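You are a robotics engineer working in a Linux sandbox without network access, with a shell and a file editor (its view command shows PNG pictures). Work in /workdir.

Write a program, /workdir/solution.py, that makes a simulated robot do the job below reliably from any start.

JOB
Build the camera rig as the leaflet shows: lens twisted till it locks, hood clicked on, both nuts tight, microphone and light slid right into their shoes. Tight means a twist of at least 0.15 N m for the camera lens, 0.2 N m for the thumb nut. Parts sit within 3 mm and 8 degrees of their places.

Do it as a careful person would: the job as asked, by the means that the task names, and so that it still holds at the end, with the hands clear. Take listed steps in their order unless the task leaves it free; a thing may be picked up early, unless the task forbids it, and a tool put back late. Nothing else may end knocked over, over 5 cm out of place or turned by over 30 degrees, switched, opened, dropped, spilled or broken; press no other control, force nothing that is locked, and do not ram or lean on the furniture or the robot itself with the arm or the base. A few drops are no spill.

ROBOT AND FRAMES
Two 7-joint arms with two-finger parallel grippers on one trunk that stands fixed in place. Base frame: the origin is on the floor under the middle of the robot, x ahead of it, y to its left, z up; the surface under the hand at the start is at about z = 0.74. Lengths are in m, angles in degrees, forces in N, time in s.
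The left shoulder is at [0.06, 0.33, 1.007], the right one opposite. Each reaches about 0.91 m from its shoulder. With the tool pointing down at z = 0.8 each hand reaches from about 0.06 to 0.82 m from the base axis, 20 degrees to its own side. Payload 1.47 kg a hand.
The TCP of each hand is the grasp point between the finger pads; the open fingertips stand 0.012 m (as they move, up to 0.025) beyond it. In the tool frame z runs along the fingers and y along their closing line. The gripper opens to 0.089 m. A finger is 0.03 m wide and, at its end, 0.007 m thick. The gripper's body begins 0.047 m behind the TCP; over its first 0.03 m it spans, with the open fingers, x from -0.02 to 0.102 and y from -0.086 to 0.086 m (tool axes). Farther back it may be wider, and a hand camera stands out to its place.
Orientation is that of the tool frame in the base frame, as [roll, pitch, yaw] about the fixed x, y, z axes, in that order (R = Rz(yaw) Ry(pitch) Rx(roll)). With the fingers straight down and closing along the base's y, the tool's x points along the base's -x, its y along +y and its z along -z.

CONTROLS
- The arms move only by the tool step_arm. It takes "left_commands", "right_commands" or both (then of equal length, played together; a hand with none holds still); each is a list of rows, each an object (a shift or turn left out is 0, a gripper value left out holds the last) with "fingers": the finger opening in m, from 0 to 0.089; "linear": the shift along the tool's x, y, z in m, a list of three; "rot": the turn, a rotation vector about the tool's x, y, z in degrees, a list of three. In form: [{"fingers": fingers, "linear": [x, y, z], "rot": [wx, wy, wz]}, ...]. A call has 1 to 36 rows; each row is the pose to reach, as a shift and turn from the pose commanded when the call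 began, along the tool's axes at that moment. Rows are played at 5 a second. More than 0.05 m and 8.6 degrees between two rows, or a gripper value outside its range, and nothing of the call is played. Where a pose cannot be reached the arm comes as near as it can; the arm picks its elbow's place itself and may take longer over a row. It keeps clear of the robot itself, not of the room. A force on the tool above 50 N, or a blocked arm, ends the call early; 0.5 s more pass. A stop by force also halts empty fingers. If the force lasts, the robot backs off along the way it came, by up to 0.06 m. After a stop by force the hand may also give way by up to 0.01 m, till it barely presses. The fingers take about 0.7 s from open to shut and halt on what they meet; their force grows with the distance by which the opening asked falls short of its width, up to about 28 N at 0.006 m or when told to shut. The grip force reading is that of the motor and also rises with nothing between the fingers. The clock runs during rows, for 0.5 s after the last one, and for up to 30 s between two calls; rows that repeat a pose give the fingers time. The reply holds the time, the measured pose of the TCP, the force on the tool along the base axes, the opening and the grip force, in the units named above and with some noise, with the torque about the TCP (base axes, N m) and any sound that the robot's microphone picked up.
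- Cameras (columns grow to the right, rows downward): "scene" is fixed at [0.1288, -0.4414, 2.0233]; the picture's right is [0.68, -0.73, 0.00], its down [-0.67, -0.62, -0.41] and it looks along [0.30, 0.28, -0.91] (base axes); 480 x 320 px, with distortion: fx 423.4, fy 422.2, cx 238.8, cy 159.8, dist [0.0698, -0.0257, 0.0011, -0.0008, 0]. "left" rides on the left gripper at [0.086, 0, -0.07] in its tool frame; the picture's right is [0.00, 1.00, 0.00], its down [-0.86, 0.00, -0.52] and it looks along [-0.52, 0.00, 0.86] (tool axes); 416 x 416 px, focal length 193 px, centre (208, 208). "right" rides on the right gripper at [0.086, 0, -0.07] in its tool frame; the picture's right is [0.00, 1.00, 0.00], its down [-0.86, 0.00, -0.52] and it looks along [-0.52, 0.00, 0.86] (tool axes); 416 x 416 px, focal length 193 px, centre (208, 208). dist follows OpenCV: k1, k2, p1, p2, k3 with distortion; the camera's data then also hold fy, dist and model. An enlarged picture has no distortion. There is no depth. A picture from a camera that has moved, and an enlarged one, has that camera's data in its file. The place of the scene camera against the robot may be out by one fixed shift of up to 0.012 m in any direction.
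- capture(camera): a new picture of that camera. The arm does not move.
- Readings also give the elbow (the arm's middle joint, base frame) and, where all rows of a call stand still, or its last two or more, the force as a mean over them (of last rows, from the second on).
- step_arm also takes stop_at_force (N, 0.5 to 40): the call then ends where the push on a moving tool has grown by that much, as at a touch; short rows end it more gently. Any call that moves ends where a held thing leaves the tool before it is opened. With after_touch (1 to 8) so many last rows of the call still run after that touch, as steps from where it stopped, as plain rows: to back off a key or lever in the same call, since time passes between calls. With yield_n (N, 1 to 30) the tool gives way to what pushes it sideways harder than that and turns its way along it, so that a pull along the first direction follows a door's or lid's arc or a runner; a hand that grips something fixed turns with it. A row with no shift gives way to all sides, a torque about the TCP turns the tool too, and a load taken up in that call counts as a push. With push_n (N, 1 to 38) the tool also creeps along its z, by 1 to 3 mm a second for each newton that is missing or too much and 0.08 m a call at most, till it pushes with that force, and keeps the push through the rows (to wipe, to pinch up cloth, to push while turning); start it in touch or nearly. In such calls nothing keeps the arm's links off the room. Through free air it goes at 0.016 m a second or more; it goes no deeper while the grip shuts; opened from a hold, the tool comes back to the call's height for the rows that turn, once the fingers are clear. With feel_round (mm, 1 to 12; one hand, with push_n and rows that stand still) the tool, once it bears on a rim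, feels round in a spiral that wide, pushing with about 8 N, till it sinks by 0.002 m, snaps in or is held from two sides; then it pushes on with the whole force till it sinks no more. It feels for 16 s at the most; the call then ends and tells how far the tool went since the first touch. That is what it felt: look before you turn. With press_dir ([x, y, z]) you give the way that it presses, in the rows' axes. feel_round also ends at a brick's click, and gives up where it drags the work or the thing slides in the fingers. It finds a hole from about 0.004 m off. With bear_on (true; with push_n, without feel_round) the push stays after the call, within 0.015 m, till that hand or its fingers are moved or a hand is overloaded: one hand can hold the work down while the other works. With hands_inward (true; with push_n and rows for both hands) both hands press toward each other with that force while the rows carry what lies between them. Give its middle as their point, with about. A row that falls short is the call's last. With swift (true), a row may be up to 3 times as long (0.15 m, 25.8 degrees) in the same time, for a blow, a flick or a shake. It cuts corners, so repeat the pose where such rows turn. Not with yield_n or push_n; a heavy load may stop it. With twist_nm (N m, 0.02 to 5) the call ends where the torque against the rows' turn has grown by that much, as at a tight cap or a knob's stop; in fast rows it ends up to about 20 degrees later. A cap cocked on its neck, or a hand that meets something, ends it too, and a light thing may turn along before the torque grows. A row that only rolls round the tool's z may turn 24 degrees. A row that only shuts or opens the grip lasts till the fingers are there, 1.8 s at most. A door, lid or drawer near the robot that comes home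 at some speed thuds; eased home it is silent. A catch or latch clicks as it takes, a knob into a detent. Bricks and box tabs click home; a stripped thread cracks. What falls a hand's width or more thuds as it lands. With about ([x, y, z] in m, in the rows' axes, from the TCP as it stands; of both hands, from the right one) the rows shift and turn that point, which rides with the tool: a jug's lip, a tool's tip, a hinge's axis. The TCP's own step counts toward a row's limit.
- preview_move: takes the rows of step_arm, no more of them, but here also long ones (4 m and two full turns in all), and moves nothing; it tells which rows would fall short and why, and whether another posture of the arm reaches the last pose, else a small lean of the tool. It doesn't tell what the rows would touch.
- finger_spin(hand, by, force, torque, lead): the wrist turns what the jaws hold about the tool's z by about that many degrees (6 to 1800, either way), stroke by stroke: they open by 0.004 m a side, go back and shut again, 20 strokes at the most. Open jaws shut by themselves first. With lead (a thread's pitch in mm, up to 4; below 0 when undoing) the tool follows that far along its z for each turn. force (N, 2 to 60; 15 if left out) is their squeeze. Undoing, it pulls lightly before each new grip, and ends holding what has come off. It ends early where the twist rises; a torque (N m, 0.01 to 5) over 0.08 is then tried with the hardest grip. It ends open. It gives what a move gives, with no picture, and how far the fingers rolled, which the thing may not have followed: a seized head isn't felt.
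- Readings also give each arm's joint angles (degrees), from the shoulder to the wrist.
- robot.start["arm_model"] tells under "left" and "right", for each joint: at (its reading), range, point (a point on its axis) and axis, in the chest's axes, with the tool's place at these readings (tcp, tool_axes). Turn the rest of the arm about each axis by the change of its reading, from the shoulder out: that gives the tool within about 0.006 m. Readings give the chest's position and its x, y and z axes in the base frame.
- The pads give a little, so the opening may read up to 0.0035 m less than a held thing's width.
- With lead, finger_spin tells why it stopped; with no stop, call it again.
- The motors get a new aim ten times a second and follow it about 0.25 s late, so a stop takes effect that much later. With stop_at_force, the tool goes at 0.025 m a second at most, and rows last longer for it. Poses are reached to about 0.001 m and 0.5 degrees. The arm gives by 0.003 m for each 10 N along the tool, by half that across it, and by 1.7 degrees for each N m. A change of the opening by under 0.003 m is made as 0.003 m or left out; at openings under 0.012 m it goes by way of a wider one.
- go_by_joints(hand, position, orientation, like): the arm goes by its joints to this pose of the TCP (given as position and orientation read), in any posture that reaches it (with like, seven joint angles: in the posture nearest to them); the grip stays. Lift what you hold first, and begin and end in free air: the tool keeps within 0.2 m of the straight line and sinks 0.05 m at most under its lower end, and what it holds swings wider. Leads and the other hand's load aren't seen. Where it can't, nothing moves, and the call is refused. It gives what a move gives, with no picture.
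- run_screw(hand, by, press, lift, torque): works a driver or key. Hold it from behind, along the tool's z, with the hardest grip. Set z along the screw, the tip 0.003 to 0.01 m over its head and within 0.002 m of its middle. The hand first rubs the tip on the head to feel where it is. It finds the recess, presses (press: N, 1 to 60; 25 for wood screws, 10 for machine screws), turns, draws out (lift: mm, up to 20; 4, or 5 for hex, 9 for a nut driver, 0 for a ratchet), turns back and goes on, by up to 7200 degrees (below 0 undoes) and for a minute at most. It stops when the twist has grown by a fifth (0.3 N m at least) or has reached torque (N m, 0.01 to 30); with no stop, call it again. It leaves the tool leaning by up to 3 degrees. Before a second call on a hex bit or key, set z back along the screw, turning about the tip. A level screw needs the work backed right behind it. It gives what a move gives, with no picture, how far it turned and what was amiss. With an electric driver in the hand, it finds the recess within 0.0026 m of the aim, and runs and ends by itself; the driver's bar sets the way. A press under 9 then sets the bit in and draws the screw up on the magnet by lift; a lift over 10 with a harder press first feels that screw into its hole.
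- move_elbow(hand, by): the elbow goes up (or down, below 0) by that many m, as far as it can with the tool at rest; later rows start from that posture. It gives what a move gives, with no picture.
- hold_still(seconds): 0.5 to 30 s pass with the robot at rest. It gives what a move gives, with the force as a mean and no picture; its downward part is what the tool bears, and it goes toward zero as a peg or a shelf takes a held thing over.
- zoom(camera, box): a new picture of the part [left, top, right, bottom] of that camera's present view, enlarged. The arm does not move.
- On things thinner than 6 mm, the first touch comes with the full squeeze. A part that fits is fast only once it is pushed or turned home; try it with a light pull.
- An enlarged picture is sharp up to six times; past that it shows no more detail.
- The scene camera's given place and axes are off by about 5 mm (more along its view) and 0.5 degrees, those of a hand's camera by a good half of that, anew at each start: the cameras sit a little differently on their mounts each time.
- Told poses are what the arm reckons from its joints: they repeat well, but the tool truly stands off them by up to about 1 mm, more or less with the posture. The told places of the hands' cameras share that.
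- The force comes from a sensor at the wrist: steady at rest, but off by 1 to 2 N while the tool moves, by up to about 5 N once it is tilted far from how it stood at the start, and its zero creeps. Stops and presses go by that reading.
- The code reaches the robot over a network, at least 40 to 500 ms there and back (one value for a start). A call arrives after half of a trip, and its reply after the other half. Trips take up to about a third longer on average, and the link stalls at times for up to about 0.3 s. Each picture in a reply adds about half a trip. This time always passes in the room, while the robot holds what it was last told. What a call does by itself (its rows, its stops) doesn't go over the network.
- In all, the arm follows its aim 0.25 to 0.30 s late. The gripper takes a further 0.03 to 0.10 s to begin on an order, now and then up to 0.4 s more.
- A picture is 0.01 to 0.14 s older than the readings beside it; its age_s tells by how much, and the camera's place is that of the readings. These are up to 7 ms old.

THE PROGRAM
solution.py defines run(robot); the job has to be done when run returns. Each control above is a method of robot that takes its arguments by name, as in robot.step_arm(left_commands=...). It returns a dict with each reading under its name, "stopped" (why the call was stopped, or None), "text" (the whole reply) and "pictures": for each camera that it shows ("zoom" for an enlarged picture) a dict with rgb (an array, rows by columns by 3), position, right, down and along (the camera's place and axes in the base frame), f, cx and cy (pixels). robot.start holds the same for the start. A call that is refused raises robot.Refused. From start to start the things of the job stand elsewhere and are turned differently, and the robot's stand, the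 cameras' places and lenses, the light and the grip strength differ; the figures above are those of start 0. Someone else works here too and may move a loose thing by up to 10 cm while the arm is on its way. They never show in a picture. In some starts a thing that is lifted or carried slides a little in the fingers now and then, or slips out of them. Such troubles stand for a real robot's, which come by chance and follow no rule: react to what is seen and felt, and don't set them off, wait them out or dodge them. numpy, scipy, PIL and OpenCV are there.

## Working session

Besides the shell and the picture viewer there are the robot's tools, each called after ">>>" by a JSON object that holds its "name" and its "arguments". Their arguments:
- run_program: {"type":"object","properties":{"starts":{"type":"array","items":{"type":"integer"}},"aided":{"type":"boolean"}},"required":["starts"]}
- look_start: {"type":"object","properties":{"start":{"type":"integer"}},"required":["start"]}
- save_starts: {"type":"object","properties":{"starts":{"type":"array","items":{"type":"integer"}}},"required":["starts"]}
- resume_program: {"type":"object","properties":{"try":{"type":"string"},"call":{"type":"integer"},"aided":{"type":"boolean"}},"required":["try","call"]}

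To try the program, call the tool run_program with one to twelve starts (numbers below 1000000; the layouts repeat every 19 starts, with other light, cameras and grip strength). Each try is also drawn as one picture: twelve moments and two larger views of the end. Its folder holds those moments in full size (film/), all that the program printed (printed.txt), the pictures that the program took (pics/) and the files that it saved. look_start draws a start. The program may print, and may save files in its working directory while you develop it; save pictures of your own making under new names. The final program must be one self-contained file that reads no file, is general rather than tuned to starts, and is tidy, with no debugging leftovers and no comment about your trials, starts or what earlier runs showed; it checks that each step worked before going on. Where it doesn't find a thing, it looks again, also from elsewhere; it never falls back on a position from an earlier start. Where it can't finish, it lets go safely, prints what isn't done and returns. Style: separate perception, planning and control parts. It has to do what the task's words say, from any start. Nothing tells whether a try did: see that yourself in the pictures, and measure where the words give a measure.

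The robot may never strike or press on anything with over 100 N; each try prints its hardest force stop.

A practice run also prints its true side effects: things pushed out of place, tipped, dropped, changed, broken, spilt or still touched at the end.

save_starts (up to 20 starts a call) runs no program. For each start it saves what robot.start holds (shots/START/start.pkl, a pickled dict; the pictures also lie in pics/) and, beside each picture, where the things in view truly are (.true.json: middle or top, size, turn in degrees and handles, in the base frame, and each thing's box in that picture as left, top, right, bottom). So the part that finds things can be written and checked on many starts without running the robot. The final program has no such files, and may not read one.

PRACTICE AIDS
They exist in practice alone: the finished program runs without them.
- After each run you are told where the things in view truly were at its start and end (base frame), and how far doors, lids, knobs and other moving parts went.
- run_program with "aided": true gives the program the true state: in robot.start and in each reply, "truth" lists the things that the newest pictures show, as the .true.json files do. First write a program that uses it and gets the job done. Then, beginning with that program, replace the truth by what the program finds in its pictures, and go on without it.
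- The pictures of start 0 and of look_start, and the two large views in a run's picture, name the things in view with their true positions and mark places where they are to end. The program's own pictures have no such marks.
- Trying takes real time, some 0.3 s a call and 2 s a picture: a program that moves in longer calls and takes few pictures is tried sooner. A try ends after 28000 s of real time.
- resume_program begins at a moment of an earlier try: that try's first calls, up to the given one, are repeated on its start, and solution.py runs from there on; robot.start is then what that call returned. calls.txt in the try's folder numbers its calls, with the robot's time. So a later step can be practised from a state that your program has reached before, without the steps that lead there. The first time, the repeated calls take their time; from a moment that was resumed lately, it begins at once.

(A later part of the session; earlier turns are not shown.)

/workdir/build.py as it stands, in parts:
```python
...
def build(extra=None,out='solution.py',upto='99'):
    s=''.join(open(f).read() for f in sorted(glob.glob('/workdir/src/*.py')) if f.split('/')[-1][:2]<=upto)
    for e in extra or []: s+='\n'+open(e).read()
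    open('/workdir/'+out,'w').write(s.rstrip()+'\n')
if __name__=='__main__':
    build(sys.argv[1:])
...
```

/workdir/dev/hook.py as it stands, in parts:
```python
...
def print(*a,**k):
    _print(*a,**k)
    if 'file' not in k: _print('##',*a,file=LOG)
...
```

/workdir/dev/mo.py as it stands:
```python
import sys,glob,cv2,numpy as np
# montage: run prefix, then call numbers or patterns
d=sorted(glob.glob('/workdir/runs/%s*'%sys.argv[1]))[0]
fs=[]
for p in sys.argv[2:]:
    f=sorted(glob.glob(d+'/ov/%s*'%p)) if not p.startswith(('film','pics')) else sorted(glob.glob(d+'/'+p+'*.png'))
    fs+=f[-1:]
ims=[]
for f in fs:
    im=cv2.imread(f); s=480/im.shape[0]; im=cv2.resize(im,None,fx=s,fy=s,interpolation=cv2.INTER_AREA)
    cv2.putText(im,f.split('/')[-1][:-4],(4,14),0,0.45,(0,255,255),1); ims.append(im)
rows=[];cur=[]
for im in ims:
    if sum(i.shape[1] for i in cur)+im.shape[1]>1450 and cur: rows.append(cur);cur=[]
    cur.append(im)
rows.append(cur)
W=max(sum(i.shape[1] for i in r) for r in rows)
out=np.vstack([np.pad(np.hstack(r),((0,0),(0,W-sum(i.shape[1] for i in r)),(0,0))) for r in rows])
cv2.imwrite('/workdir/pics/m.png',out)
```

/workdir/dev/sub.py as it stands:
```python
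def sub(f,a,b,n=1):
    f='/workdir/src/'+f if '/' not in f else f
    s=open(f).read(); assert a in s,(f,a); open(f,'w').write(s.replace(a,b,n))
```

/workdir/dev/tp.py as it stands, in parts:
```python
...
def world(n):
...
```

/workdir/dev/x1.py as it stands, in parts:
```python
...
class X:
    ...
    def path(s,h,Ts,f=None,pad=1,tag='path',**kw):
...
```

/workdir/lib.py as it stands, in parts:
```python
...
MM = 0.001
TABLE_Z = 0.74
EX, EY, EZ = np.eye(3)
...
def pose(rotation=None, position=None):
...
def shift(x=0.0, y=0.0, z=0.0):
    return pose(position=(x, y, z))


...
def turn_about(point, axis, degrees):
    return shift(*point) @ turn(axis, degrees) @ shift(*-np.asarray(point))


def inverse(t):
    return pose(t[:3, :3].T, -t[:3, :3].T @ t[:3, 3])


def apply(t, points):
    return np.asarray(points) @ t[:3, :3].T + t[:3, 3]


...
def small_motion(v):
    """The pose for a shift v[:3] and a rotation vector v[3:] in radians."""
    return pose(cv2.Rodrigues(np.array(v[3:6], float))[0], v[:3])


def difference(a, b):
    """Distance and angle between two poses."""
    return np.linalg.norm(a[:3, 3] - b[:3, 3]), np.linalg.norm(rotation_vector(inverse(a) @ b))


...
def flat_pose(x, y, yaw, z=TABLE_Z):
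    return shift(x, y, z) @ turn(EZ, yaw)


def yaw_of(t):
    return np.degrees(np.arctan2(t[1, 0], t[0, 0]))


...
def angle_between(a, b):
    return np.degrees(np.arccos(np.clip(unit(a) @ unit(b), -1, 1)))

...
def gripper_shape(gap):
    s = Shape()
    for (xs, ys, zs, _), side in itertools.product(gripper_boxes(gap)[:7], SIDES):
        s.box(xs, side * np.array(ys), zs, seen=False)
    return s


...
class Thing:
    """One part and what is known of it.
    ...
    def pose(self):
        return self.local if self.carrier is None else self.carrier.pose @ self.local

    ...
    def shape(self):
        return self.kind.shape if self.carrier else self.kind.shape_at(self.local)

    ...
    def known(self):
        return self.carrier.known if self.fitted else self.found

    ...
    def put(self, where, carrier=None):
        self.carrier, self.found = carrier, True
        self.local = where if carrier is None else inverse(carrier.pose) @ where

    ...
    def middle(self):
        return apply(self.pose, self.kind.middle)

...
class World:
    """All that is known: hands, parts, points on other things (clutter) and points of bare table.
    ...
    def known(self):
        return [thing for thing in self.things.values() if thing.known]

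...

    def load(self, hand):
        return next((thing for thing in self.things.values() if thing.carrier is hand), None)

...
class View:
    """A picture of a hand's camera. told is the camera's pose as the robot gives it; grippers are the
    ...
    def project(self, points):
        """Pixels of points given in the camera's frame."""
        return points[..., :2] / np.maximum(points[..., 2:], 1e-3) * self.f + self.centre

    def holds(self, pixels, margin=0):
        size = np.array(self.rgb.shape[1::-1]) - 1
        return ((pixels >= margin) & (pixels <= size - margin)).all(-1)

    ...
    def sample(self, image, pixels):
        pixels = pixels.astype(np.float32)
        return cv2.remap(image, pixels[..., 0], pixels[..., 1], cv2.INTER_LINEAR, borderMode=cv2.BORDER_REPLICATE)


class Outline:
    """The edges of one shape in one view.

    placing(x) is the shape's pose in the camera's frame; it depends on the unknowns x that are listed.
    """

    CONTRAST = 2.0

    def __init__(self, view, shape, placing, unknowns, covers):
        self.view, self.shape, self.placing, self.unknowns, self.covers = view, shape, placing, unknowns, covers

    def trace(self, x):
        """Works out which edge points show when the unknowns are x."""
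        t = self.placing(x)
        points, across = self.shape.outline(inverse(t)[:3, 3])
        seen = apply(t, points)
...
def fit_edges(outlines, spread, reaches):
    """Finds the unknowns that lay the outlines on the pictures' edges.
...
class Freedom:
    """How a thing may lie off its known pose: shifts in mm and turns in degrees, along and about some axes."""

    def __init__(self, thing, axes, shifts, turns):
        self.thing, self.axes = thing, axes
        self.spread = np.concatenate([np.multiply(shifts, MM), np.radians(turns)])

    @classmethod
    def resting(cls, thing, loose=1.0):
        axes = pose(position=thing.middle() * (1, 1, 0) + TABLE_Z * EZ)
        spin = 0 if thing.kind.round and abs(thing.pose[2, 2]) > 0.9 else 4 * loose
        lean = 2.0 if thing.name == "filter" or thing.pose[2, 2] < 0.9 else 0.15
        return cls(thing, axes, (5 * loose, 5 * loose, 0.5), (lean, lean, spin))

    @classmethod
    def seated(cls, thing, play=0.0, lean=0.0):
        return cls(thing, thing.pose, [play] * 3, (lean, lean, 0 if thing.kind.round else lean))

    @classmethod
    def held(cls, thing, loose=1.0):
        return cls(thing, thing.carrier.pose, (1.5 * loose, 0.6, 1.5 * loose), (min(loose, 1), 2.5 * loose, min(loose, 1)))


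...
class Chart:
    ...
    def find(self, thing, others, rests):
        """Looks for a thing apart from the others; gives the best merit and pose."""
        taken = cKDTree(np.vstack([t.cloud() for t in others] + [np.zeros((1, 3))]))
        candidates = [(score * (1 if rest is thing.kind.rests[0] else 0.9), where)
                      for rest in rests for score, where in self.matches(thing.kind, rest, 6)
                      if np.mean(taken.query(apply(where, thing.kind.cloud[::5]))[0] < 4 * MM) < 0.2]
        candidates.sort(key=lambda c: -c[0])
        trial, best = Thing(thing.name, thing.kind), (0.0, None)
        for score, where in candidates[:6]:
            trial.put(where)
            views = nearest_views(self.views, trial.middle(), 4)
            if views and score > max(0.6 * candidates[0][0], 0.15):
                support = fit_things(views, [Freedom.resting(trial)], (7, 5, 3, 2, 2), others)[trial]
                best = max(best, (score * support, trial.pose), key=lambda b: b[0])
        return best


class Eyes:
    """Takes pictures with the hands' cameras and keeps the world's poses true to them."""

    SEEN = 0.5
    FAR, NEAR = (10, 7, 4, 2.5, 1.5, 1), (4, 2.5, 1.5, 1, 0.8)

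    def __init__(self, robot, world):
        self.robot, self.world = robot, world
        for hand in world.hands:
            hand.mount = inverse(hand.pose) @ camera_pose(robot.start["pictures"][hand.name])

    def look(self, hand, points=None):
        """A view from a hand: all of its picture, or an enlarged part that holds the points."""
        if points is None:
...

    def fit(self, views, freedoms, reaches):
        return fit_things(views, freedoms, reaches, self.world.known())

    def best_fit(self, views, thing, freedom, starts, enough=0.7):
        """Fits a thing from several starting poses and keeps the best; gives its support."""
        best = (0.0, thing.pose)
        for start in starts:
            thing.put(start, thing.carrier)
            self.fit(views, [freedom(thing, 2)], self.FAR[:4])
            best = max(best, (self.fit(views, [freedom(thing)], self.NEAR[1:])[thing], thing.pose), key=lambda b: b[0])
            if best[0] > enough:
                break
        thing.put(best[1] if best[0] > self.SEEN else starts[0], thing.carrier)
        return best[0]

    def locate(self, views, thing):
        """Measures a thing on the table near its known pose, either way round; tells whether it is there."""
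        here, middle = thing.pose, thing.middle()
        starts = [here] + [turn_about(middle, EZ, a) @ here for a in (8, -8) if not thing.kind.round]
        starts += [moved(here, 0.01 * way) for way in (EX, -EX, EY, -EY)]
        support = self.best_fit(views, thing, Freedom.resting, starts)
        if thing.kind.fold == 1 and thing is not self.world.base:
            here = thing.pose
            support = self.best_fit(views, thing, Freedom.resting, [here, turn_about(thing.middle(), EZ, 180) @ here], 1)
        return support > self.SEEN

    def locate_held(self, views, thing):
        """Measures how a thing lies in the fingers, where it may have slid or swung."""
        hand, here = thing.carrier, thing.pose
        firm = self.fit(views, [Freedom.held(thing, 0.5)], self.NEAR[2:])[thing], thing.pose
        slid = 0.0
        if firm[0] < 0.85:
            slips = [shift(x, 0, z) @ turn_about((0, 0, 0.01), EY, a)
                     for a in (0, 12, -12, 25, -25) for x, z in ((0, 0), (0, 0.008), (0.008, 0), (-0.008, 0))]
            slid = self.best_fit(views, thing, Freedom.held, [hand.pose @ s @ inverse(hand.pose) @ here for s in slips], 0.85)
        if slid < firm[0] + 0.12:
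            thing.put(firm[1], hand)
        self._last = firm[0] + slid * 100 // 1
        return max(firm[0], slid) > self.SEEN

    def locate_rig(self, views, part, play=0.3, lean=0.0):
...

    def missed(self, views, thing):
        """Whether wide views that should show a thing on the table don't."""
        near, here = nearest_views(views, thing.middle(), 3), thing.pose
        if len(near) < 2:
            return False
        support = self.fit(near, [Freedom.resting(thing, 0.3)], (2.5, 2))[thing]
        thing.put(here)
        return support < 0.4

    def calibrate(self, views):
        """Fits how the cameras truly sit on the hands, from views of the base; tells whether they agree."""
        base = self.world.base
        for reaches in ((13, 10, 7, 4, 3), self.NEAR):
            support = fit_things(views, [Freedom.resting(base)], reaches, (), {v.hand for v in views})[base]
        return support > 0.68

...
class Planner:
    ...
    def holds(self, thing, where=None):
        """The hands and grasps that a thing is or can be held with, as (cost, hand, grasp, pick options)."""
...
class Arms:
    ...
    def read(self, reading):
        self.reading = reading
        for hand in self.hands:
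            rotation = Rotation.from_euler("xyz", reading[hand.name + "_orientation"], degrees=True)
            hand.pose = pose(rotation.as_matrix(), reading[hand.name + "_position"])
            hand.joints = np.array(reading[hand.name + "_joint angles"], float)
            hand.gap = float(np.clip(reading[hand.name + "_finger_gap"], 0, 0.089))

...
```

```bash
cd /workdir && cut -c1-250 runs/026_start0/log.txt | grep -v "^left\|^right\|^chest" | tail -n +22; python3 dev/mo.py 026 180 19
```

```text
       locate_rig moved 1.1 mm 1.5 deg battery 0.00 err[ 0.   0.7 -0.5] camera 0.96 err[ 0.6 -0.5 -0.8] lens 0.86 err[ 0.   0.1 -0.9] base 0.85 err[ 0.8 -0.6  0.2]
168 t334 click_on>line_up>glide    l [ 436.4 -123.3  791.7] F[-0.1 -0.3  0. ] g57.5  
169 t336 click_on>line_up>touch  {'stop_at_force': 5}  l [ 454.1 -125.9  791.5] F[-0.7 -0.3  0. ] g57.5  
170 t336 line_up>sight>look zoom    
       locate_held moved 0.1 mm 0.0 deg hood 0.96 err[ 0.6  0.1 -0. ]
       locate_rig moved 0.2 mm 0.1 deg battery 0.00 err[ 0.1  0.6 -0.4] camera 0.94 err[ 0.7 -0.5 -0.7] lens 0.90 err[ 0.3  0.1 -0.8] base 0.90 err[ 0.9 -0.7  0.3]
171 t338 click_on>line_up>settle    l [ 453.9 -125.9  791.6] F[-0.6 -0.4  0.1] g57.5  
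172 t339 click_on>line_up>settle    l [ 454.6 -126.4  791.5] F[-0.7 -0.2  0.1] g57.5  
173 t340 click_on>line_up>settle    l [ 454.1 -126.   791.9] F[-0.1 -0.1  0.4] g57.5  
174 t341 click_on>line_up>settle    l [ 454. -126.  792.] F[-0.4 -0.1 -0.1] g57.5  
175 t344 enter>travel>swing go_by_joints   r [ 564.5  -75.  1000.1] F[-0.2 -0.1  0. ] g52.4  
176 t347 steadied>enter>glide    r [563.9 -73.5 897. ] F[-0.4 -0.2  0.1] g55.7  
177 t352 steadied>close_in>touch  {'stop_at_force': 6}  r [561.4 -94.4 814.3] F[-0.6 -0.1 -0.3] g55.7  
178 t354 steadied>grip>set_fingers    r [561.4 -94.2 814.5] F[-0.32 -0.23 -0.2 ] g43.9  
179 t354 click_on>sight>look zoom    
180 t354 click_on>sight>look zoom    
       locate_held moved 0.0 mm 0.1 deg hood 0.94 err[ 0.6 -0.2 -0.7]
       locate_rig moved 0.2 mm 0.4 deg battery 0.00 err[ 0.3  0.5 -0.6] camera 0.88 err[ 0.9  0.6 -0.7] lens 0.81 err[ 0.4  0.3 -0.6] base 0.86 err[ 1.2 -0.6  0.2]
181 t355 click_on>settle    l [ 456.2 -125.3  791.8] F[-0.3 -0.4  0.1] g57.5  
182 t356 click_on>settle    l [ 456.7 -126.3  792.5] F[-0.2 -0.5 -0.1] g57.5  
183 t358 click_on>settle    l [ 456.4 -126.5  792.2] F[-0.4 -0.3 -0.2] g57.5  
184 t359 click_on>settle    l [ 455.3 -126.   792.2] F[-0.8 -0.6  0. ] g57.5  
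## target [ 464.15 -127.25  792.07]
185 t362 click_on>touch  {'stop_at_force': 20}  l [ 466.3 -129.4  791.4] F[-14.8   6.1   2.6] g57.5  
## t: 362.3
186 t379 click_on>press  {'push_n': 22, 'feel_round': 2}  l [ 466.  -129.   791.1] F[-8.01  3.25  1.53] g57.5  ['the left tool went since the first touch: [-0.0003, 0.0004, -0.0003]']
## t: 379.3
the left tool went since the first touch: [-0.0003, 0.0004, -0.0003]
187 t382 click_on>touch  {'stop_at_force': 20}  l [ 468.3 -129.3  791.5] F[-17.4   4.7   4.6] g57.5  ['heard: snap']
## t: 381.6
heard: snap
188 t383 click_on>let_go>set_fingers    l [ 481.2 -127.1  791.3] F[-4.45  0.5   1.22] g66.7  
189 t385 let_go>back_off>glide    l [ 429.4 -120.   821.5] F[-0.4 -0.4  0.2] g66.7  
190 t386 let_go>back_off>glide    l [ 425.3 -121.3  822.2] F[-0.3 -0.1  0.2] g66.7  
191 t387 __exit__>steadied>set_fingers    r [564.  -95.6 814.7] F[ 0.08 -0.49  0.07] g55.7  
192 t389 steadied>back_off>glide    r [563.1 -79.7 873. ] F[-0.5 -0.1 -0.2] g55.7  
193 t392 steadied>rise>glide    r [ 563.4  -79.9 1000.3] F[-0.4 -0.2  0. ] g55.7  
194 t392 click_on>confirm>look zoom    
       locate_rig moved 4.6 mm 2.7 deg battery 0.00 err[-3.  -3.1 -2.3] camera 0.47 err[-2.2 -1.4 -3.1] lens 0.46 err[-2.3  0.7 -3.8] hood 0.53 err[ 0.3  0.1 -2.8] base 0.40 err[-3.2 -2.2 -1.9]
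## confirm hood 0.53 [ 1.7   1.27 -1.67] 1.2
STATE 6 call 194
       plan left grip [('right', 'tilt 15', 'tcp', array([ 3.5 ,  0.  , 55.05]), 'gap 50'), ('right', 'tilt 15', 'tcp', array([ 3.5 ,  0.  , 55.05]), 'gap 41')] False
195 t397 cpu1.9 travel>rise>glide    l [ 423.8 -121.1 1000.2] F[-0.6 -0.1  0.1] g66.7  
## left grip: there is no free way for the left arm
## GAVE UP the left grip could not be dealt with
## real 102 cpu 6
```

View /workdir/pics/m.png

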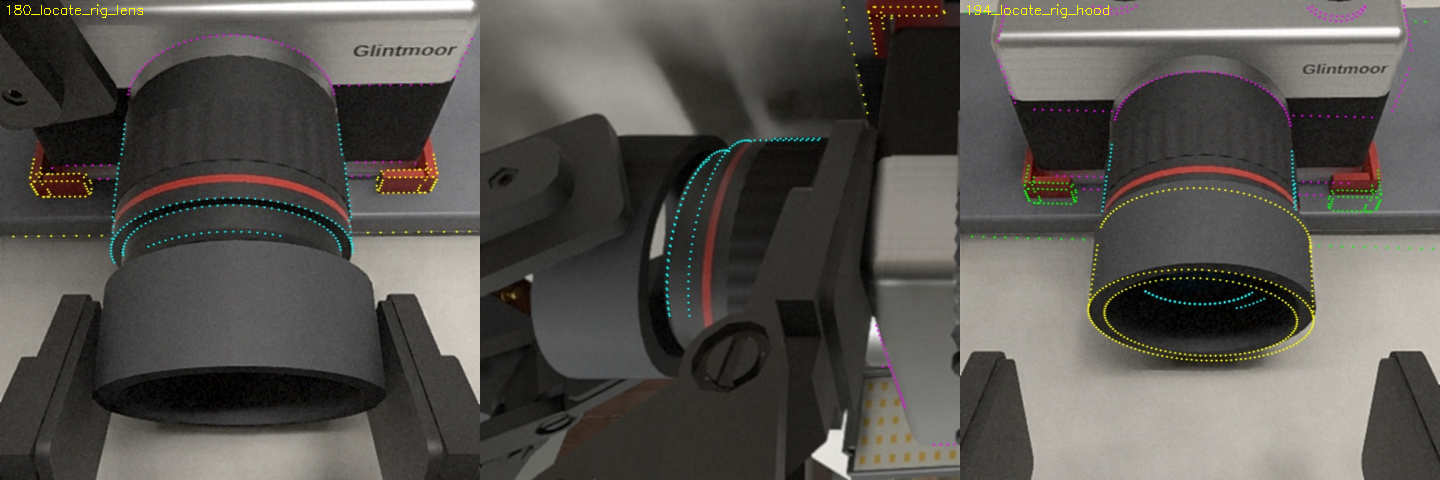

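```bash
cd /workdir && cat > src/32_fit.py <<'EOF'


class Freedom:
    """How a thing may lie off its known pose: shifts in mm and turns in degrees, along and about some axes.

    plane names the two shifts and the turn in which it may also have gone far.
    """

    def __init__(self, thing, axes, shifts, turns, plane=None):
        self.thing, self.axes, self.plane = thing, axes, plane
        self.spread = np.concatenate([np.multiply(shifts, MM), np.radians(turns)])

    @classmethod
    def resting(cls, thing, play=3.0):
        axes = pose(position=thing.middle() * (1, 1, 0) + TABLE_Z * EZ)
        spin = 0 if thing.kind.round and abs(thing.pose[2, 2]) > 0.9 else play
        lean = 2.0 if thing.name == "filter" or thing.pose[2, 2] < 0.9 else 0.15
        return cls(thing, axes, (play, play, 0.5), (lean, lean, spin), [0, 1, 5])

    @classmethod
    def seated(cls, thing, play=0.0, lean=0.0):
        return cls(thing, thing.pose, [play] * 3, (lean, lean, 0 if thing.kind.round else lean))

    @classmethod
    def held(cls, thing, play=1.5):
        axes = thing.carrier.pose @ shift(z=0.01)
        return cls(thing, axes, (play, 0.5, play), (0.4 * play, 1.6 * play, 0.4 * play), [0, 2, 4])

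    def moves(self, span, degrees):
        """A grid of moves in the plane, up to a span in mm and an angle; also each one's grid indices."""
        count = int(min(np.radians(degrees) * self.thing.kind.radius / (2 * MM), 10)) if self.spread[self.plane[2]] else 0
        grid = np.mgrid[-(span // 2):span // 2 + 1, -(span // 2):span // 2 + 1, -count:count + 1].reshape(3, -1).T
        vectors = np.zeros((len(grid), 6))
        vectors[:, self.plane] = grid * (2 * MM, 2 * MM, np.radians(degrees) / max(count, 1))
        moves = np.tile(np.eye(4), (len(grid), 1, 1))
        moves[:, :3, :3], moves[:, :3, 3] = Rotation.from_rotvec(vectors[:, 3:]).as_matrix(), vectors[:, :3]
        return self.axes @ moves @ inverse(self.axes), grid


def outline_of(view, thing, covers, placing, unknowns=None):
    others = view.grippers + [(t.shape, t.pose) for t in covers if t is not thing]
    return Outline(view, thing.shape, placing, unknowns, [(shape, inverse(view.camera) @ at) for shape, at in others])


def likely_moves(views, things, covers, moves, grid, count):
    """Of a grid of moves, the few that lay the things' outlines best on the views' edges."""
    scores = np.zeros(len(moves))
    for view, thing in itertools.product(views, things):
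        outline = outline_of(view, thing, covers, lambda _: inverse(view.camera) @ thing.pose)
        outline.trace(None)
        if len(outline.points):
            stride = len(outline.points) // 150 + 1
            seen = inverse(view.camera) @ moves @ thing.pose
            pixels = view.project(outline.points[::stride] @ seen[:, :3, :3].transpose(0, 2, 1) + seen[:, None, :3, 3])
            scores += stride * view.edge_strength(pixels, outline.normals[::stride], np.median(outline.scale) * MM).sum(1)
    chosen = []
    for _ in range(count):
        chosen.append(moves[scores.argmax()])
        scores[np.abs(grid - grid[scores.argmax()]).max(1) < 2] = -np.inf
    return chosen


def fit_things(views, freedoms, reaches, covers=(), calibrate=()):
    """Moves the things till their edges lie on those of the views.

    A thing takes along what is fitted to it. Each view but the first may be off by the arm's own error.
    The cameras of the hands named under calibrate are fitted, too. Gives the support, the share of points
    that lie on edges, for each thing and (under None) for all of them.
    """
    spreads = {f.thing: f.spread for f in freedoms}
    spreads.update({view: [0.4 * MM] * 3 + [0.0008] * 3 for view in views[1:]})
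    spreads.update({hand: [2.5 * MM] * 3 + [0.006] * 3 for hand in calibrate})
    spreads = {key: spread for key, spread in spreads.items() if np.any(spread)}
    slots = {key: slice(6 * k, 6 * k + 6) for k, key in enumerate(spreads)}
    axes = {f.thing: (f.axes, inverse(f.axes)) for f in freedoms if f.thing in slots}

    def wobble(key, x):
        return small_motion(x[slots[key]]) if key in slots else np.eye(4)

    def motion(thing, x):
        own = axes[thing][0] @ wobble(thing, x) @ axes[thing][1] if thing in axes else np.eye(4)
        return motion(thing.carrier, x) @ own if thing.fitted else own

    def outline(view, thing):
        camera, at, keys = view.camera, thing.pose, [view, view.hand, thing]
        while keys[-1].fitted:
            keys.append(keys[-1].carrier)
        return outline_of(view, thing, covers,
                          lambda x: inverse(camera @ wobble(view.hand, x) @ wobble(view, x)) @ motion(thing, x) @ at,
                          np.concatenate([np.r_[slots[key]] for key in keys if key in slots]))

    outlines = {f.thing: [outline(view, f.thing) for view in views] for f in freedoms}
    outlines[None] = sum(outlines.values(), [])
    x = fit_edges(outlines[None], np.concatenate(list(spreads.values())), reaches)
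    poses = {thing: motion(thing, x) @ thing.pose for thing in axes}
    for thing in sorted(poses, key=Thing.depth):
        thing.put(poses[thing], thing.carrier)
    for hand in calibrate:
        hand.flaw = hand.flaw @ wobble(hand, x)
    hits = {thing: np.concatenate([o.hits for o in group]) for thing, group in outlines.items()}
    return {thing: h.sum() / max(len(h), 25) for thing, h in hits.items()}
EOF
python3 - <<'EOF'
import sys; sys.path.insert(0,'dev')
from sub import sub
sub('30_vision.py','''borderMode=cv2.BORDER_REPLICATE)
''','''borderMode=cv2.BORDER_REPLICATE)

    @functools.cached_property
    def edge_maps(self):
        """How clear an edge each pixel is, from 0 to 1, across each of eight directions."""
        down, right = np.gradient(cv2.GaussianBlur(self.image, (0, 0), 0.8), axis=(0, 1))
        slopes = [np.linalg.norm(right * np.cos(a) + down * np.sin(a), axis=2) for a in np.arange(8) * np.pi / 8]
        return [np.clip((2 * slopes[k] - slopes[k - 4]) / 6 - 0.3, 0, 1).astype(np.float32) for k in range(8)]

    def edge_strength(self, pixels, normals, blur):
        """The edge maps at sets of pixels, each pixel in the direction of its normal."""
        directions = np.round(np.arctan2(normals[:, 1], normals[:, 0]) / (np.pi / 8)).astype(int) % 8
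        strength = np.zeros(pixels.shape[:2], np.float32)
        for k in np.unique(directions):
            edges = cv2.GaussianBlur(self.edge_maps[k], (0, 0), 0.7 * blur)
            strength[:, directions == k] = self.sample(np.sqrt(edges), pixels[:, directions == k])
        return strength * self.holds(pixels)
''')
s=open('src/36_eyes.py').read()
a=s.index("    def fit("); b=s.index("    def missed")
s=s[:a]+'''    def fit(self, views, freedoms, reaches):
        return fit_things(views, freedoms, reaches, self.world.known())

    def track(self, views, thing, freedom, play, span, degrees):
        """Fits a thing, with what is fitted to it, where it should be and at the likeliest poses round that.

        Another pose has to fit clearly better to be believed. Gives the support.
        """
        here, riders = thing.pose, self.world.riders(thing)

        def fitted_from(start, play, reaches):
            thing.put(start, thing.carrier)
            support = self.fit(views, [freedom(thing, play)] + [Freedom.seated(t) for t in riders], reaches)[None]
            return support, thing.pose

        moves = likely_moves(views, [thing] + riders, self.world.known(), *freedom(thing).moves(span, degrees), 3)
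        support, where = fitted_from(here, play, self.NEAR)
        needed = support + self.DOUBT
        for move in moves:
            if needed < 0.98 and np.abs(apply(move @ here, thing.kind.cloud) - apply(where, thing.kind.cloud)).max() > 1.5 * MM:
                found = fitted_from(move @ here, 2.0, self.NEAR)
                if found[0] > needed:
                    needed, (support, where) = found[0], found
        thing.put(where if support > self.SEEN else here, thing.carrier)
        return support

    def locate(self, views, thing):
        """Measures a thing on the table near its known pose, either way round; tells whether it is there."""
        support = self.track(views, thing, Freedom.resting, 3.0, 14, 12)
        if thing.kind.fold == 1 and thing is not self.world.base:
            here = thing.pose
            thing.put(turn_about(thing.middle(), EZ, 180) @ here)
            turned = self.track(views, thing, Freedom.resting, 3.0, 6, 4)
            if turned <= support:
                thing.put(here)
            support = max(support, turned)
        return support > self.SEEN

    def locate_held(self, views, thing):
        """Measures how a thing lies in the fingers, where it may have slid or swung; tells whether it shows."""
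        return self.track(views, thing, Freedom.held, 0.7, 14, 30) > self.SEEN

    def locate_rig(self, views):
        """Measures the base with all that is fitted to it; tells whether it shows."""
        base = self.world.base
        base.put(flat_pose(*base.pose[:2, 3], yaw_of(base.pose)))
        return self.track(views, base, Freedom.resting, 1.5, 12, 5) > self.SEEN

    def misplacement(self, views, part):
        """The support for a fitted part, and the pose in which the views show it against its seat."""
        others = [Freedom.seated(t) for t in self.world.riders(self.world.base) if t is not part]
        support = self.fit(views, others + [Freedom.resting(self.world.base, 0.3), Freedom.seated(part, 2, 2)], self.NEAR)
        offset, part.local = inverse(part.seat) @ part.local, part.seat
        return support[part], offset

'''+s[b:]
s=s.replace("""    SEEN = 0.5
    FAR, NEAR = (10, 7, 4, 2.5, 1.5, 1), (4, 2.5, 1.5, 1, 0.8)
""","""    SEEN, DOUBT = 0.5, 0.08
    NEAR = (2.5, 1.8, 1.2, 0.8)
""").replace("Freedom.resting(thing, 0.3)","Freedom.resting(thing, 1.5)").replace("""((13, 10, 7, 4, 3), self.NEAR):
            support = fit_things(views, [Freedom.resting(base)]""","""((13, 10, 7, 4, 3), (4,) + self.NEAR):
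            support = fit_things(views, [Freedom.resting(base, 5)]""")
open('src/36_eyes.py','w').write(s)
sub('34_find.py',"[Freedom.resting(trial)]","[Freedom.resting(trial, 5)]")
sub('15_things.py','''    def load(self, hand):''','''    def riders(self, host):
        """All that is fitted to a thing, or to that again."""
        direct = [thing for thing in self.things.values() if thing.carrier is host]
        return direct + [rider for thing in direct for rider in self.riders(thing)]

    def load(self, hand):''')
EOF
cat > dev/rf.py <<'EOF'
# replay fits offline: rf.py RUN [pattern]
import sys,glob,pickle,time
sys.path.insert(0,'/workdir')
from build import build; build(out='lib.py')
from lib import *
np.set_printoptions(precision=1,suppress=True,linewidth=200)
W=World(); E=Eyes.__new__(Eyes); E.world=W
def load(f):
    d=pickle.load(open(f,'rb'))
    for h,v in zip(W.hands,d['hands']): h.pose,h.gap,h.mount,h.flaw=v
    H={h.name:h for h in W.hands}
    for n,(c,l,fo,w) in d['things'].items():
        t=W.things[n]; t.carrier=W.things.get(c) or H.get(c); t.local,t.found,t.width=l,fo,w
        if t.fitted: t.local=t.seat
    views=[]
    for png,told,f,c,hn in d['views']:
        pic=dict(rgb=cv2.imdecode(png,1),f=f,cx=c[0]+0.5,cy=c[1]+0.5,right=told[:3,0],down=told[:3,1],along=told[:3,2],position=told[:3,3])
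        views.append(View(pic,H[hn],[(gripper_shape(round(h.gap,3)),h.pose) for h in W.hands]))
    return d,views
def err(t,d):
    c=[(np.linalg.norm(np.array(u['centre'])-t.middle()),u) for k,u in d['truth'] if k==t.name.split()[-1]]
    return ((t.middle()-min(c,key=lambda c:c[0])[1]['centre'])*1000) if c else np.full(3,np.nan)
_t=Eyes.track
def tr(self,*a):
    r=_t(self,*a); self.sup.append(round(r,2)); return r
Eyes.track=tr
if __name__=='__main__':
  rng=np.random.default_rng(0)
  for run in sys.argv[1].split(','):
    for f in sorted(glob.glob('/workdir/runs/%s*/fit/*%s*.pkl'%(run,sys.argv[2] if len(sys.argv)>2 else ''))):
        d,views=load(f); name=d['name']
        if name=='misplacement': continue
        t=W.base if name=='locate_rig' else W.things[d['thing']]
        def go():
            E.sup=[]
            return E.locate_rig(views) if name=='locate_rig' else getattr(E,name)(views,t)
        t0=time.time(); b=t.pose; go(); good=t.pose; dd=difference(b,good)
        out='%s %s %s sup%s moved %.1f/%.1f err%s %.1fs'%(run,f.split('/')[-1][:-4],t.name,E.sup,dd[0]*1000,dd[1],err(t,d),time.time()-t0)
        if len(sys.argv)>3:
            res=[]
            for k in range(int(sys.argv[3])):
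                fr=Freedom.held(t) if name=='locate_held' else Freedom.resting(t)
                v=np.zeros(6); v[fr.plane]=rng.uniform(-1,1,3)*(0.008,0.008,np.radians(12 if name=='locate_held' else 3))
                t.put(fr.axes@small_motion(v)@inverse(fr.axes)@good,t.carrier); go()
                res.append('%.1f/%.0f(%.2f)'%(1000*np.linalg.norm(t.middle()-apply(good,t.kind.middle)),angle_between(t.pose[:3,2],good[:3,2]) if t.kind.round else difference(t.pose,good)[1],max(E.sup)))
                t.put(good,t.carrier)
            out+=' | '+' '.join(res)
        print(out)
EOF
python3 dev/rf.py 025,026 "" 4
```

```text
025 123_locate lens sup[np.float64(0.91)] moved 1.5/0.1 err[ 1.3  0.6 -1.4] 0.1s | 0.0/0(0.91) 0.0/0(0.91) 0.0/0(0.92) 0.0/0(0.90)
025 125_locate lens sup[np.float64(0.97)] moved 0.2/0.1 err[ 1.2  0.7 -1.4] 0.0s | 0.0/0(0.96) 0.0/0(0.97) 0.0/0(0.96) 0.0/0(0.96)
025 130_locate_held lens sup[np.float64(0.96)] moved 0.7/0.3 err[ 0.8  0.1 -1.1] 0.1s | 0.1/0(0.96) 0.1/0(0.96) 0.1/0(0.96) 0.1/0(0.96)
025 134_locate_held lens sup[np.float64(0.96)] moved 0.1/0.1 err[ 0.7  0.2 -0.8] 0.1s | 0.0/0(0.96) 0.2/0(0.96) 0.1/0(0.96) 0.0/0(0.96)
025 134_locate_rig base sup[np.float64(0.81)] moved 1.3/0.2 err[1.3 0.  0.1] 0.1s | 10.2/0(0.74) 0.1/0(0.80) 1.1/3(0.83) 1.3/3(0.84)
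025 137_locate_held lens sup[np.float64(0.94)] moved 0.1/0.1 err[ 0.7 -0.  -1.2] 0.1s | 0.0/0(0.94) 0.0/0(0.94) 0.0/0(0.94) 0.0/0(0.94)
025 137_locate_rig base sup[np.float64(0.77)] moved 0.6/1.0 err[ 1.2 -0.5 -0.2] 0.1s | 0.4/1(0.79) 0.5/1(0.77) 0.5/2(0.80) 0.1/0(0.77)
025 152_locate_rig base sup[np.float64(0.84)] moved 0.3/0.4 err[ 1.1  0.2 -0. ] 0.2s | 0.0/0(0.85) 0.1/0(0.85) 0.1/0(0.85) 0.1/0(0.85)
025 156_locate hood sup[np.float64(0.99)] moved 2.2/0.1 err[ 0.4  0.2 -1.6] 0.0s | 0.2/0(0.99) 0.2/0(0.99) 0.2/0(0.99) 0.2/0(0.99)
025 158_locate hood sup[np.float64(0.99)] moved 0.0/0.1 err[ 0.4  0.1 -1.7] 0.0s | 0.0/0(0.99) 0.0/0(0.99) 0.0/0(0.99) 0.0/0(0.99)
025 163_locate_held hood sup[np.float64(0.85)] moved 0.4/0.1 err[ 1.  -0.3 -1.1] 0.1s | 0.0/0(0.85) 0.1/0(0.85) 0.1/0(0.85) 0.4/0(0.84)
025 167_locate_held hood sup[np.float64(0.96)] moved 0.3/0.0 err[ 0.4 -0.2 -0.3] 0.1s | 0.0/0(0.96) 0.1/0(0.96) 0.0/0(0.96) 0.0/0(0.96)
025 167_locate_rig base sup[np.float64(0.87)] moved 0.8/0.5 err[ 0.8 -0.5  0.5] 0.2s | 0.1/0(0.87) 0.0/0(0.87) 0.1/0(0.86) 0.0/0(0.87)
025 170_locate_held hood sup[np.float64(0.94)] moved 0.1/0.1 err[ 0.8 -0.3 -0. ] 0.1s | 0.0/0(0.94) 0.0/0(0.94) 0.0/0(0.94) 0.1/0(0.94)
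025 170_locate_rig base sup[np.float64(0.92)] moved 0.4/0.4 err[ 0.7 -0.8  0.4] 0.1s | 4.8/0(0.54) 6.4/1(0.54) 6.4/1(0.55) 6.1/1(0.55)
025 180_locate_held hood sup[np.float64(0.93)] moved 0.1/0.1 err[ 0.8  0.5 -0.4] 0.1s | 0.0/0(0.93) 0.0/0(0.93) 0.0/0(0.92) 0.0/0(0.93)
025 180_locate_rig base sup[np.float64(0.89)] moved 0.2/0.2 err[ 0.1 -0.4  0.3] 0.3s | 0.0/0(0.90) 0.0/0(0.89) 0.0/0(0.90) 0.0/0(0.90)
026 156_locate hood sup[np.float64(0.99)] moved 2.2/0.1 err[ 0.3  0.5 -1.7] 0.0s | 0.2/0(0.99) 0.2/0(0.99) 0.2/0(0.99) 0.2/0(0.99)
026 158_locate hood sup[np.float64(0.99)] moved 0.2/0.0 err[ 0.2  0.2 -1.7] 0.0s | 0.0/0(0.99) 0.0/0(0.99) 0.0/0(0.99) 0.0/0(0.99)
026 163_locate_held hood sup[np.float64(0.85)] moved 0.8/0.3 err[ 0.2 -0.  -1.5] 0.1s | 0.7/0(0.85) 0.1/0(0.85) 0.0/0(0.85) 0.0/0(0.85)
026 167_locate_held hood sup[np.float64(0.95)] moved 0.2/0.1 err[ 0.8 -0.1 -0.9] 0.1s | 0.2/0(0.83) 0.0/0(0.95) 0.8/1(0.76) 0.2/0(0.84)
026 167_locate_rig base sup[np.float64(0.86)] moved 0.8/0.4 err[ 0.7 -0.6  0.3] 0.2s | 0.0/0(0.86) 0.1/0(0.86) 0.1/0(0.87) 0.1/0(0.86)
026 170_locate_held hood sup[np.float64(0.96)] moved 0.1/0.0 err[ 0.6  0.1 -0. ] 0.1s | 2.7/4(0.77) 2.4/4(0.77) 0.0/0(0.96) 0.0/0(0.96)
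026 170_locate_rig base sup[np.float64(0.9)] moved 0.2/0.2 err[ 0.9 -0.7  0.3] 0.1s | 0.1/0(0.90) 0.0/0(0.90) 6.9/2(0.48) 0.0/0(0.90)
026 180_locate_held hood sup[np.float64(0.94)] moved 0.0/0.1 err[ 0.6 -0.2 -0.7] 0.1s | 0.8/1(0.83) 0.8/1(0.83) 0.8/1(0.84) 0.0/0(0.94)
026 180_locate_rig base sup[np.float64(0.84)] moved 0.2/0.5 err[ 1.  -0.6  0.3] 0.4s | 0.0/0(0.84) 0.1/0(0.84) 0.0/0(0.84) 0.1/0(0.84)
026 194_locate_rig base sup[np.float64(0.84)] moved 4.2/0.8 err[-0.5 -0.3  1. ] 0.3s | 0.0/0(0.84) 0.0/0(0.85) 0.0/0(0.84) 0.0/0(0.84)
```

```bash
cd /workdir && python3 - <<'EOF'
import sys; sys.path.insert(0,'dev')
from sub import sub
sub('32_fit.py',"> 0.9 else play\n","> 0.9 else np.degrees(play * MM / thing.kind.radius)\n")
s=open('src/36_eyes.py').read()
a=s.index("        moves = likely_moves("); b=s.index("        thing.put(where if support")
s=s[:a]+'''        support, where = fitted_from(here, play)
        needed = support + self.DOUBT
        for start in (here, None):
            if needed > (0.98 if start is here else 0.8):
                break
            thing.put(where, thing.carrier)
            origin, grid = where, freedom(thing).moves(span, degrees)
            for move in likely_moves(views, [thing] + riders, self.world.known(), *grid, 5):
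                if np.abs(apply(move @ origin, thing.kind.cloud) - apply(where, thing.kind.cloud)).max() > 1.5 * MM:
                    found = fitted_from(fitted_from(move @ origin, 2.0)[1], 1.0)
                    if found[0] > needed:
                        needed, (support, where) = found[0], found
'''.replace("for start in (here, None):\n            if needed > (0.98 if start is here else 0.8):","for enough in (0.98, 0.8):\n            if needed > enough:")+s[b:]
s=s.replace("def fitted_from(start, play, reaches):","def fitted_from(start, play):").replace("for t in riders], reaches)[None]","for t in riders], self.NEAR)[None]")
open('src/36_eyes.py','w').write(s)
EOF
sed -i 's/self.sup.append(round(r,2))/self.sup.append(round(float(r),2))/' dev/rf.py
python3 dev/rf.py 025,026 "1[3678]" 6 | cut -c1-220
```

```text
025 130_locate_held lens sup[0.96] moved 0.7/0.3 err[ 0.8  0.1 -1.1] 0.0s | 0.9/3(0.91) 0.1/0(0.96) 0.1/0(0.96) 0.1/0(0.96) 0.1/0(0.96) 0.1/0(0.96)
025 134_locate_held lens sup[0.96] moved 0.1/0.1 err[ 0.7  0.2 -0.8] 0.0s | 0.6/2(0.96) 0.0/0(0.96) 0.0/0(0.96) 0.0/0(0.96) 0.0/0(0.96) 0.0/0(0.96)
025 134_locate_rig base sup[0.81] moved 1.3/0.2 err[ 1.3 -0.   0.1] 0.3s | 0.3/0(0.84) 0.2/1(0.81) 2.3/1(0.84) 0.3/1(0.83) 0.5/1(0.81) 0.2/1(0.82)
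025 137_locate_held lens sup[0.94] moved 0.1/0.1 err[ 0.7 -0.  -1.2] 0.0s | 0.0/0(0.94) 0.0/0(0.94) 0.0/0(0.94) 0.0/0(0.94) 0.1/0(0.94) 0.0/0(0.94)
025 137_locate_rig base sup[0.8] moved 0.4/0.5 err[ 1.2 -0.3 -0.2] 0.3s | 1.2/4(0.84) 1.2/4(0.81) 0.9/3(0.82) 0.5/1(0.77) 0.3/1(0.80) 0.9/3(0.81)
025 163_locate_held hood sup[0.85] moved 0.4/0.1 err[ 1.  -0.3 -1.1] 0.1s | 0.0/0(0.85) 0.0/0(0.85) 0.0/0(0.86) 0.0/0(0.85) 0.0/0(0.86) 0.0/0(0.86)
025 167_locate_held hood sup[0.96] moved 0.3/0.0 err[ 0.4 -0.2 -0.3] 0.0s | 0.0/0(0.96) 0.0/0(0.96) 0.0/0(0.97) 0.0/0(0.96) 0.1/0(0.96) 0.1/0(0.96)
025 167_locate_rig base sup[0.87] moved 0.8/0.4 err[ 0.8 -0.5  0.5] 0.4s | 0.1/0(0.87) 0.1/0(0.88) 0.1/0(0.87) 0.1/0(0.87) 0.1/0(0.87) 0.1/0(0.87)
025 170_locate_held hood sup[0.94] moved 0.1/0.1 err[ 0.8 -0.3 -0. ] 0.0s | 0.0/0(0.94) 0.0/0(0.94) 0.0/0(0.94) 0.0/0(0.94) 0.0/0(0.94) 0.0/0(0.95)
025 170_locate_rig base sup[0.92] moved 0.4/0.4 err[ 0.7 -0.8  0.4] 0.0s | 0.1/0(0.93) 0.1/0(0.93) 0.1/0(0.93) 0.1/0(0.93) 0.1/0(0.93) 0.1/0(0.93)
025 180_locate_held hood sup[0.93] moved 0.1/0.1 err[ 0.8  0.5 -0.4] 0.0s | 0.0/0(0.93) 0.0/0(0.93) 0.0/0(0.92) 0.0/0(0.93) 0.0/0(0.93) 0.0/0(0.93)
025 180_locate_rig base sup[0.89] moved 0.2/0.2 err[ 0.1 -0.4  0.3] 0.7s | 0.1/0(0.89) 0.1/0(0.89) 0.1/0(0.90) 0.1/0(0.89) 0.1/0(0.89) 0.1/0(0.89)
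026 163_locate_held hood sup[0.85] moved 0.8/0.3 err[ 0.2 -0.  -1.5] 0.1s | 0.1/0(0.85) 0.1/0(0.85) 0.1/0(0.85) 0.1/0(0.85) 0.7/0(0.85) 0.1/0(0.85)
026 167_locate_held hood sup[0.95] moved 0.2/0.1 err[ 0.8 -0.1 -0.9] 0.0s | 0.1/0(0.95) 0.0/0(0.95) 0.0/0(0.95) 1.8/2(0.80) 0.0/0(0.95) 0.0/0(0.95)
026 167_locate_rig base sup[0.86] moved 0.8/0.4 err[ 0.7 -0.6  0.3] 0.4s | 0.1/0(0.87) 0.1/0(0.87) 0.1/0(0.87) 0.1/0(0.87) 0.1/0(0.86) 0.1/0(0.87)
026 170_locate_held hood sup[0.96] moved 0.1/0.0 err[ 0.6  0.1 -0. ] 0.0s | 0.0/0(0.96) 0.2/0(0.93) 1.3/2(0.83) 0.0/0(0.96) 0.5/1(0.81) 6.5/8(0.78)
026 170_locate_rig base sup[0.9] moved 0.2/0.2 err[ 0.9 -0.7  0.3] 0.0s | 0.1/0(0.91) 0.1/0(0.91) 0.0/0(0.91) 0.1/0(0.90) 0.1/0(0.91) 0.1/0(0.91)
026 180_locate_held hood sup[0.94] moved 0.0/0.1 err[ 0.6 -0.2 -0.7] 0.0s | 0.1/0(0.93) 0.0/0(0.94) 0.0/0(0.94) 0.0/0(0.94) 0.0/0(0.94) 0.2/0(0.86)
026 180_locate_rig base sup[0.84] moved 0.2/0.5 err[ 1.  -0.6  0.3] 0.7s | 0.1/0(0.84) 0.1/0(0.83) 0.1/0(0.84) 0.0/0(0.84) 0.1/0(0.84) 0.1/0(0.84)
```

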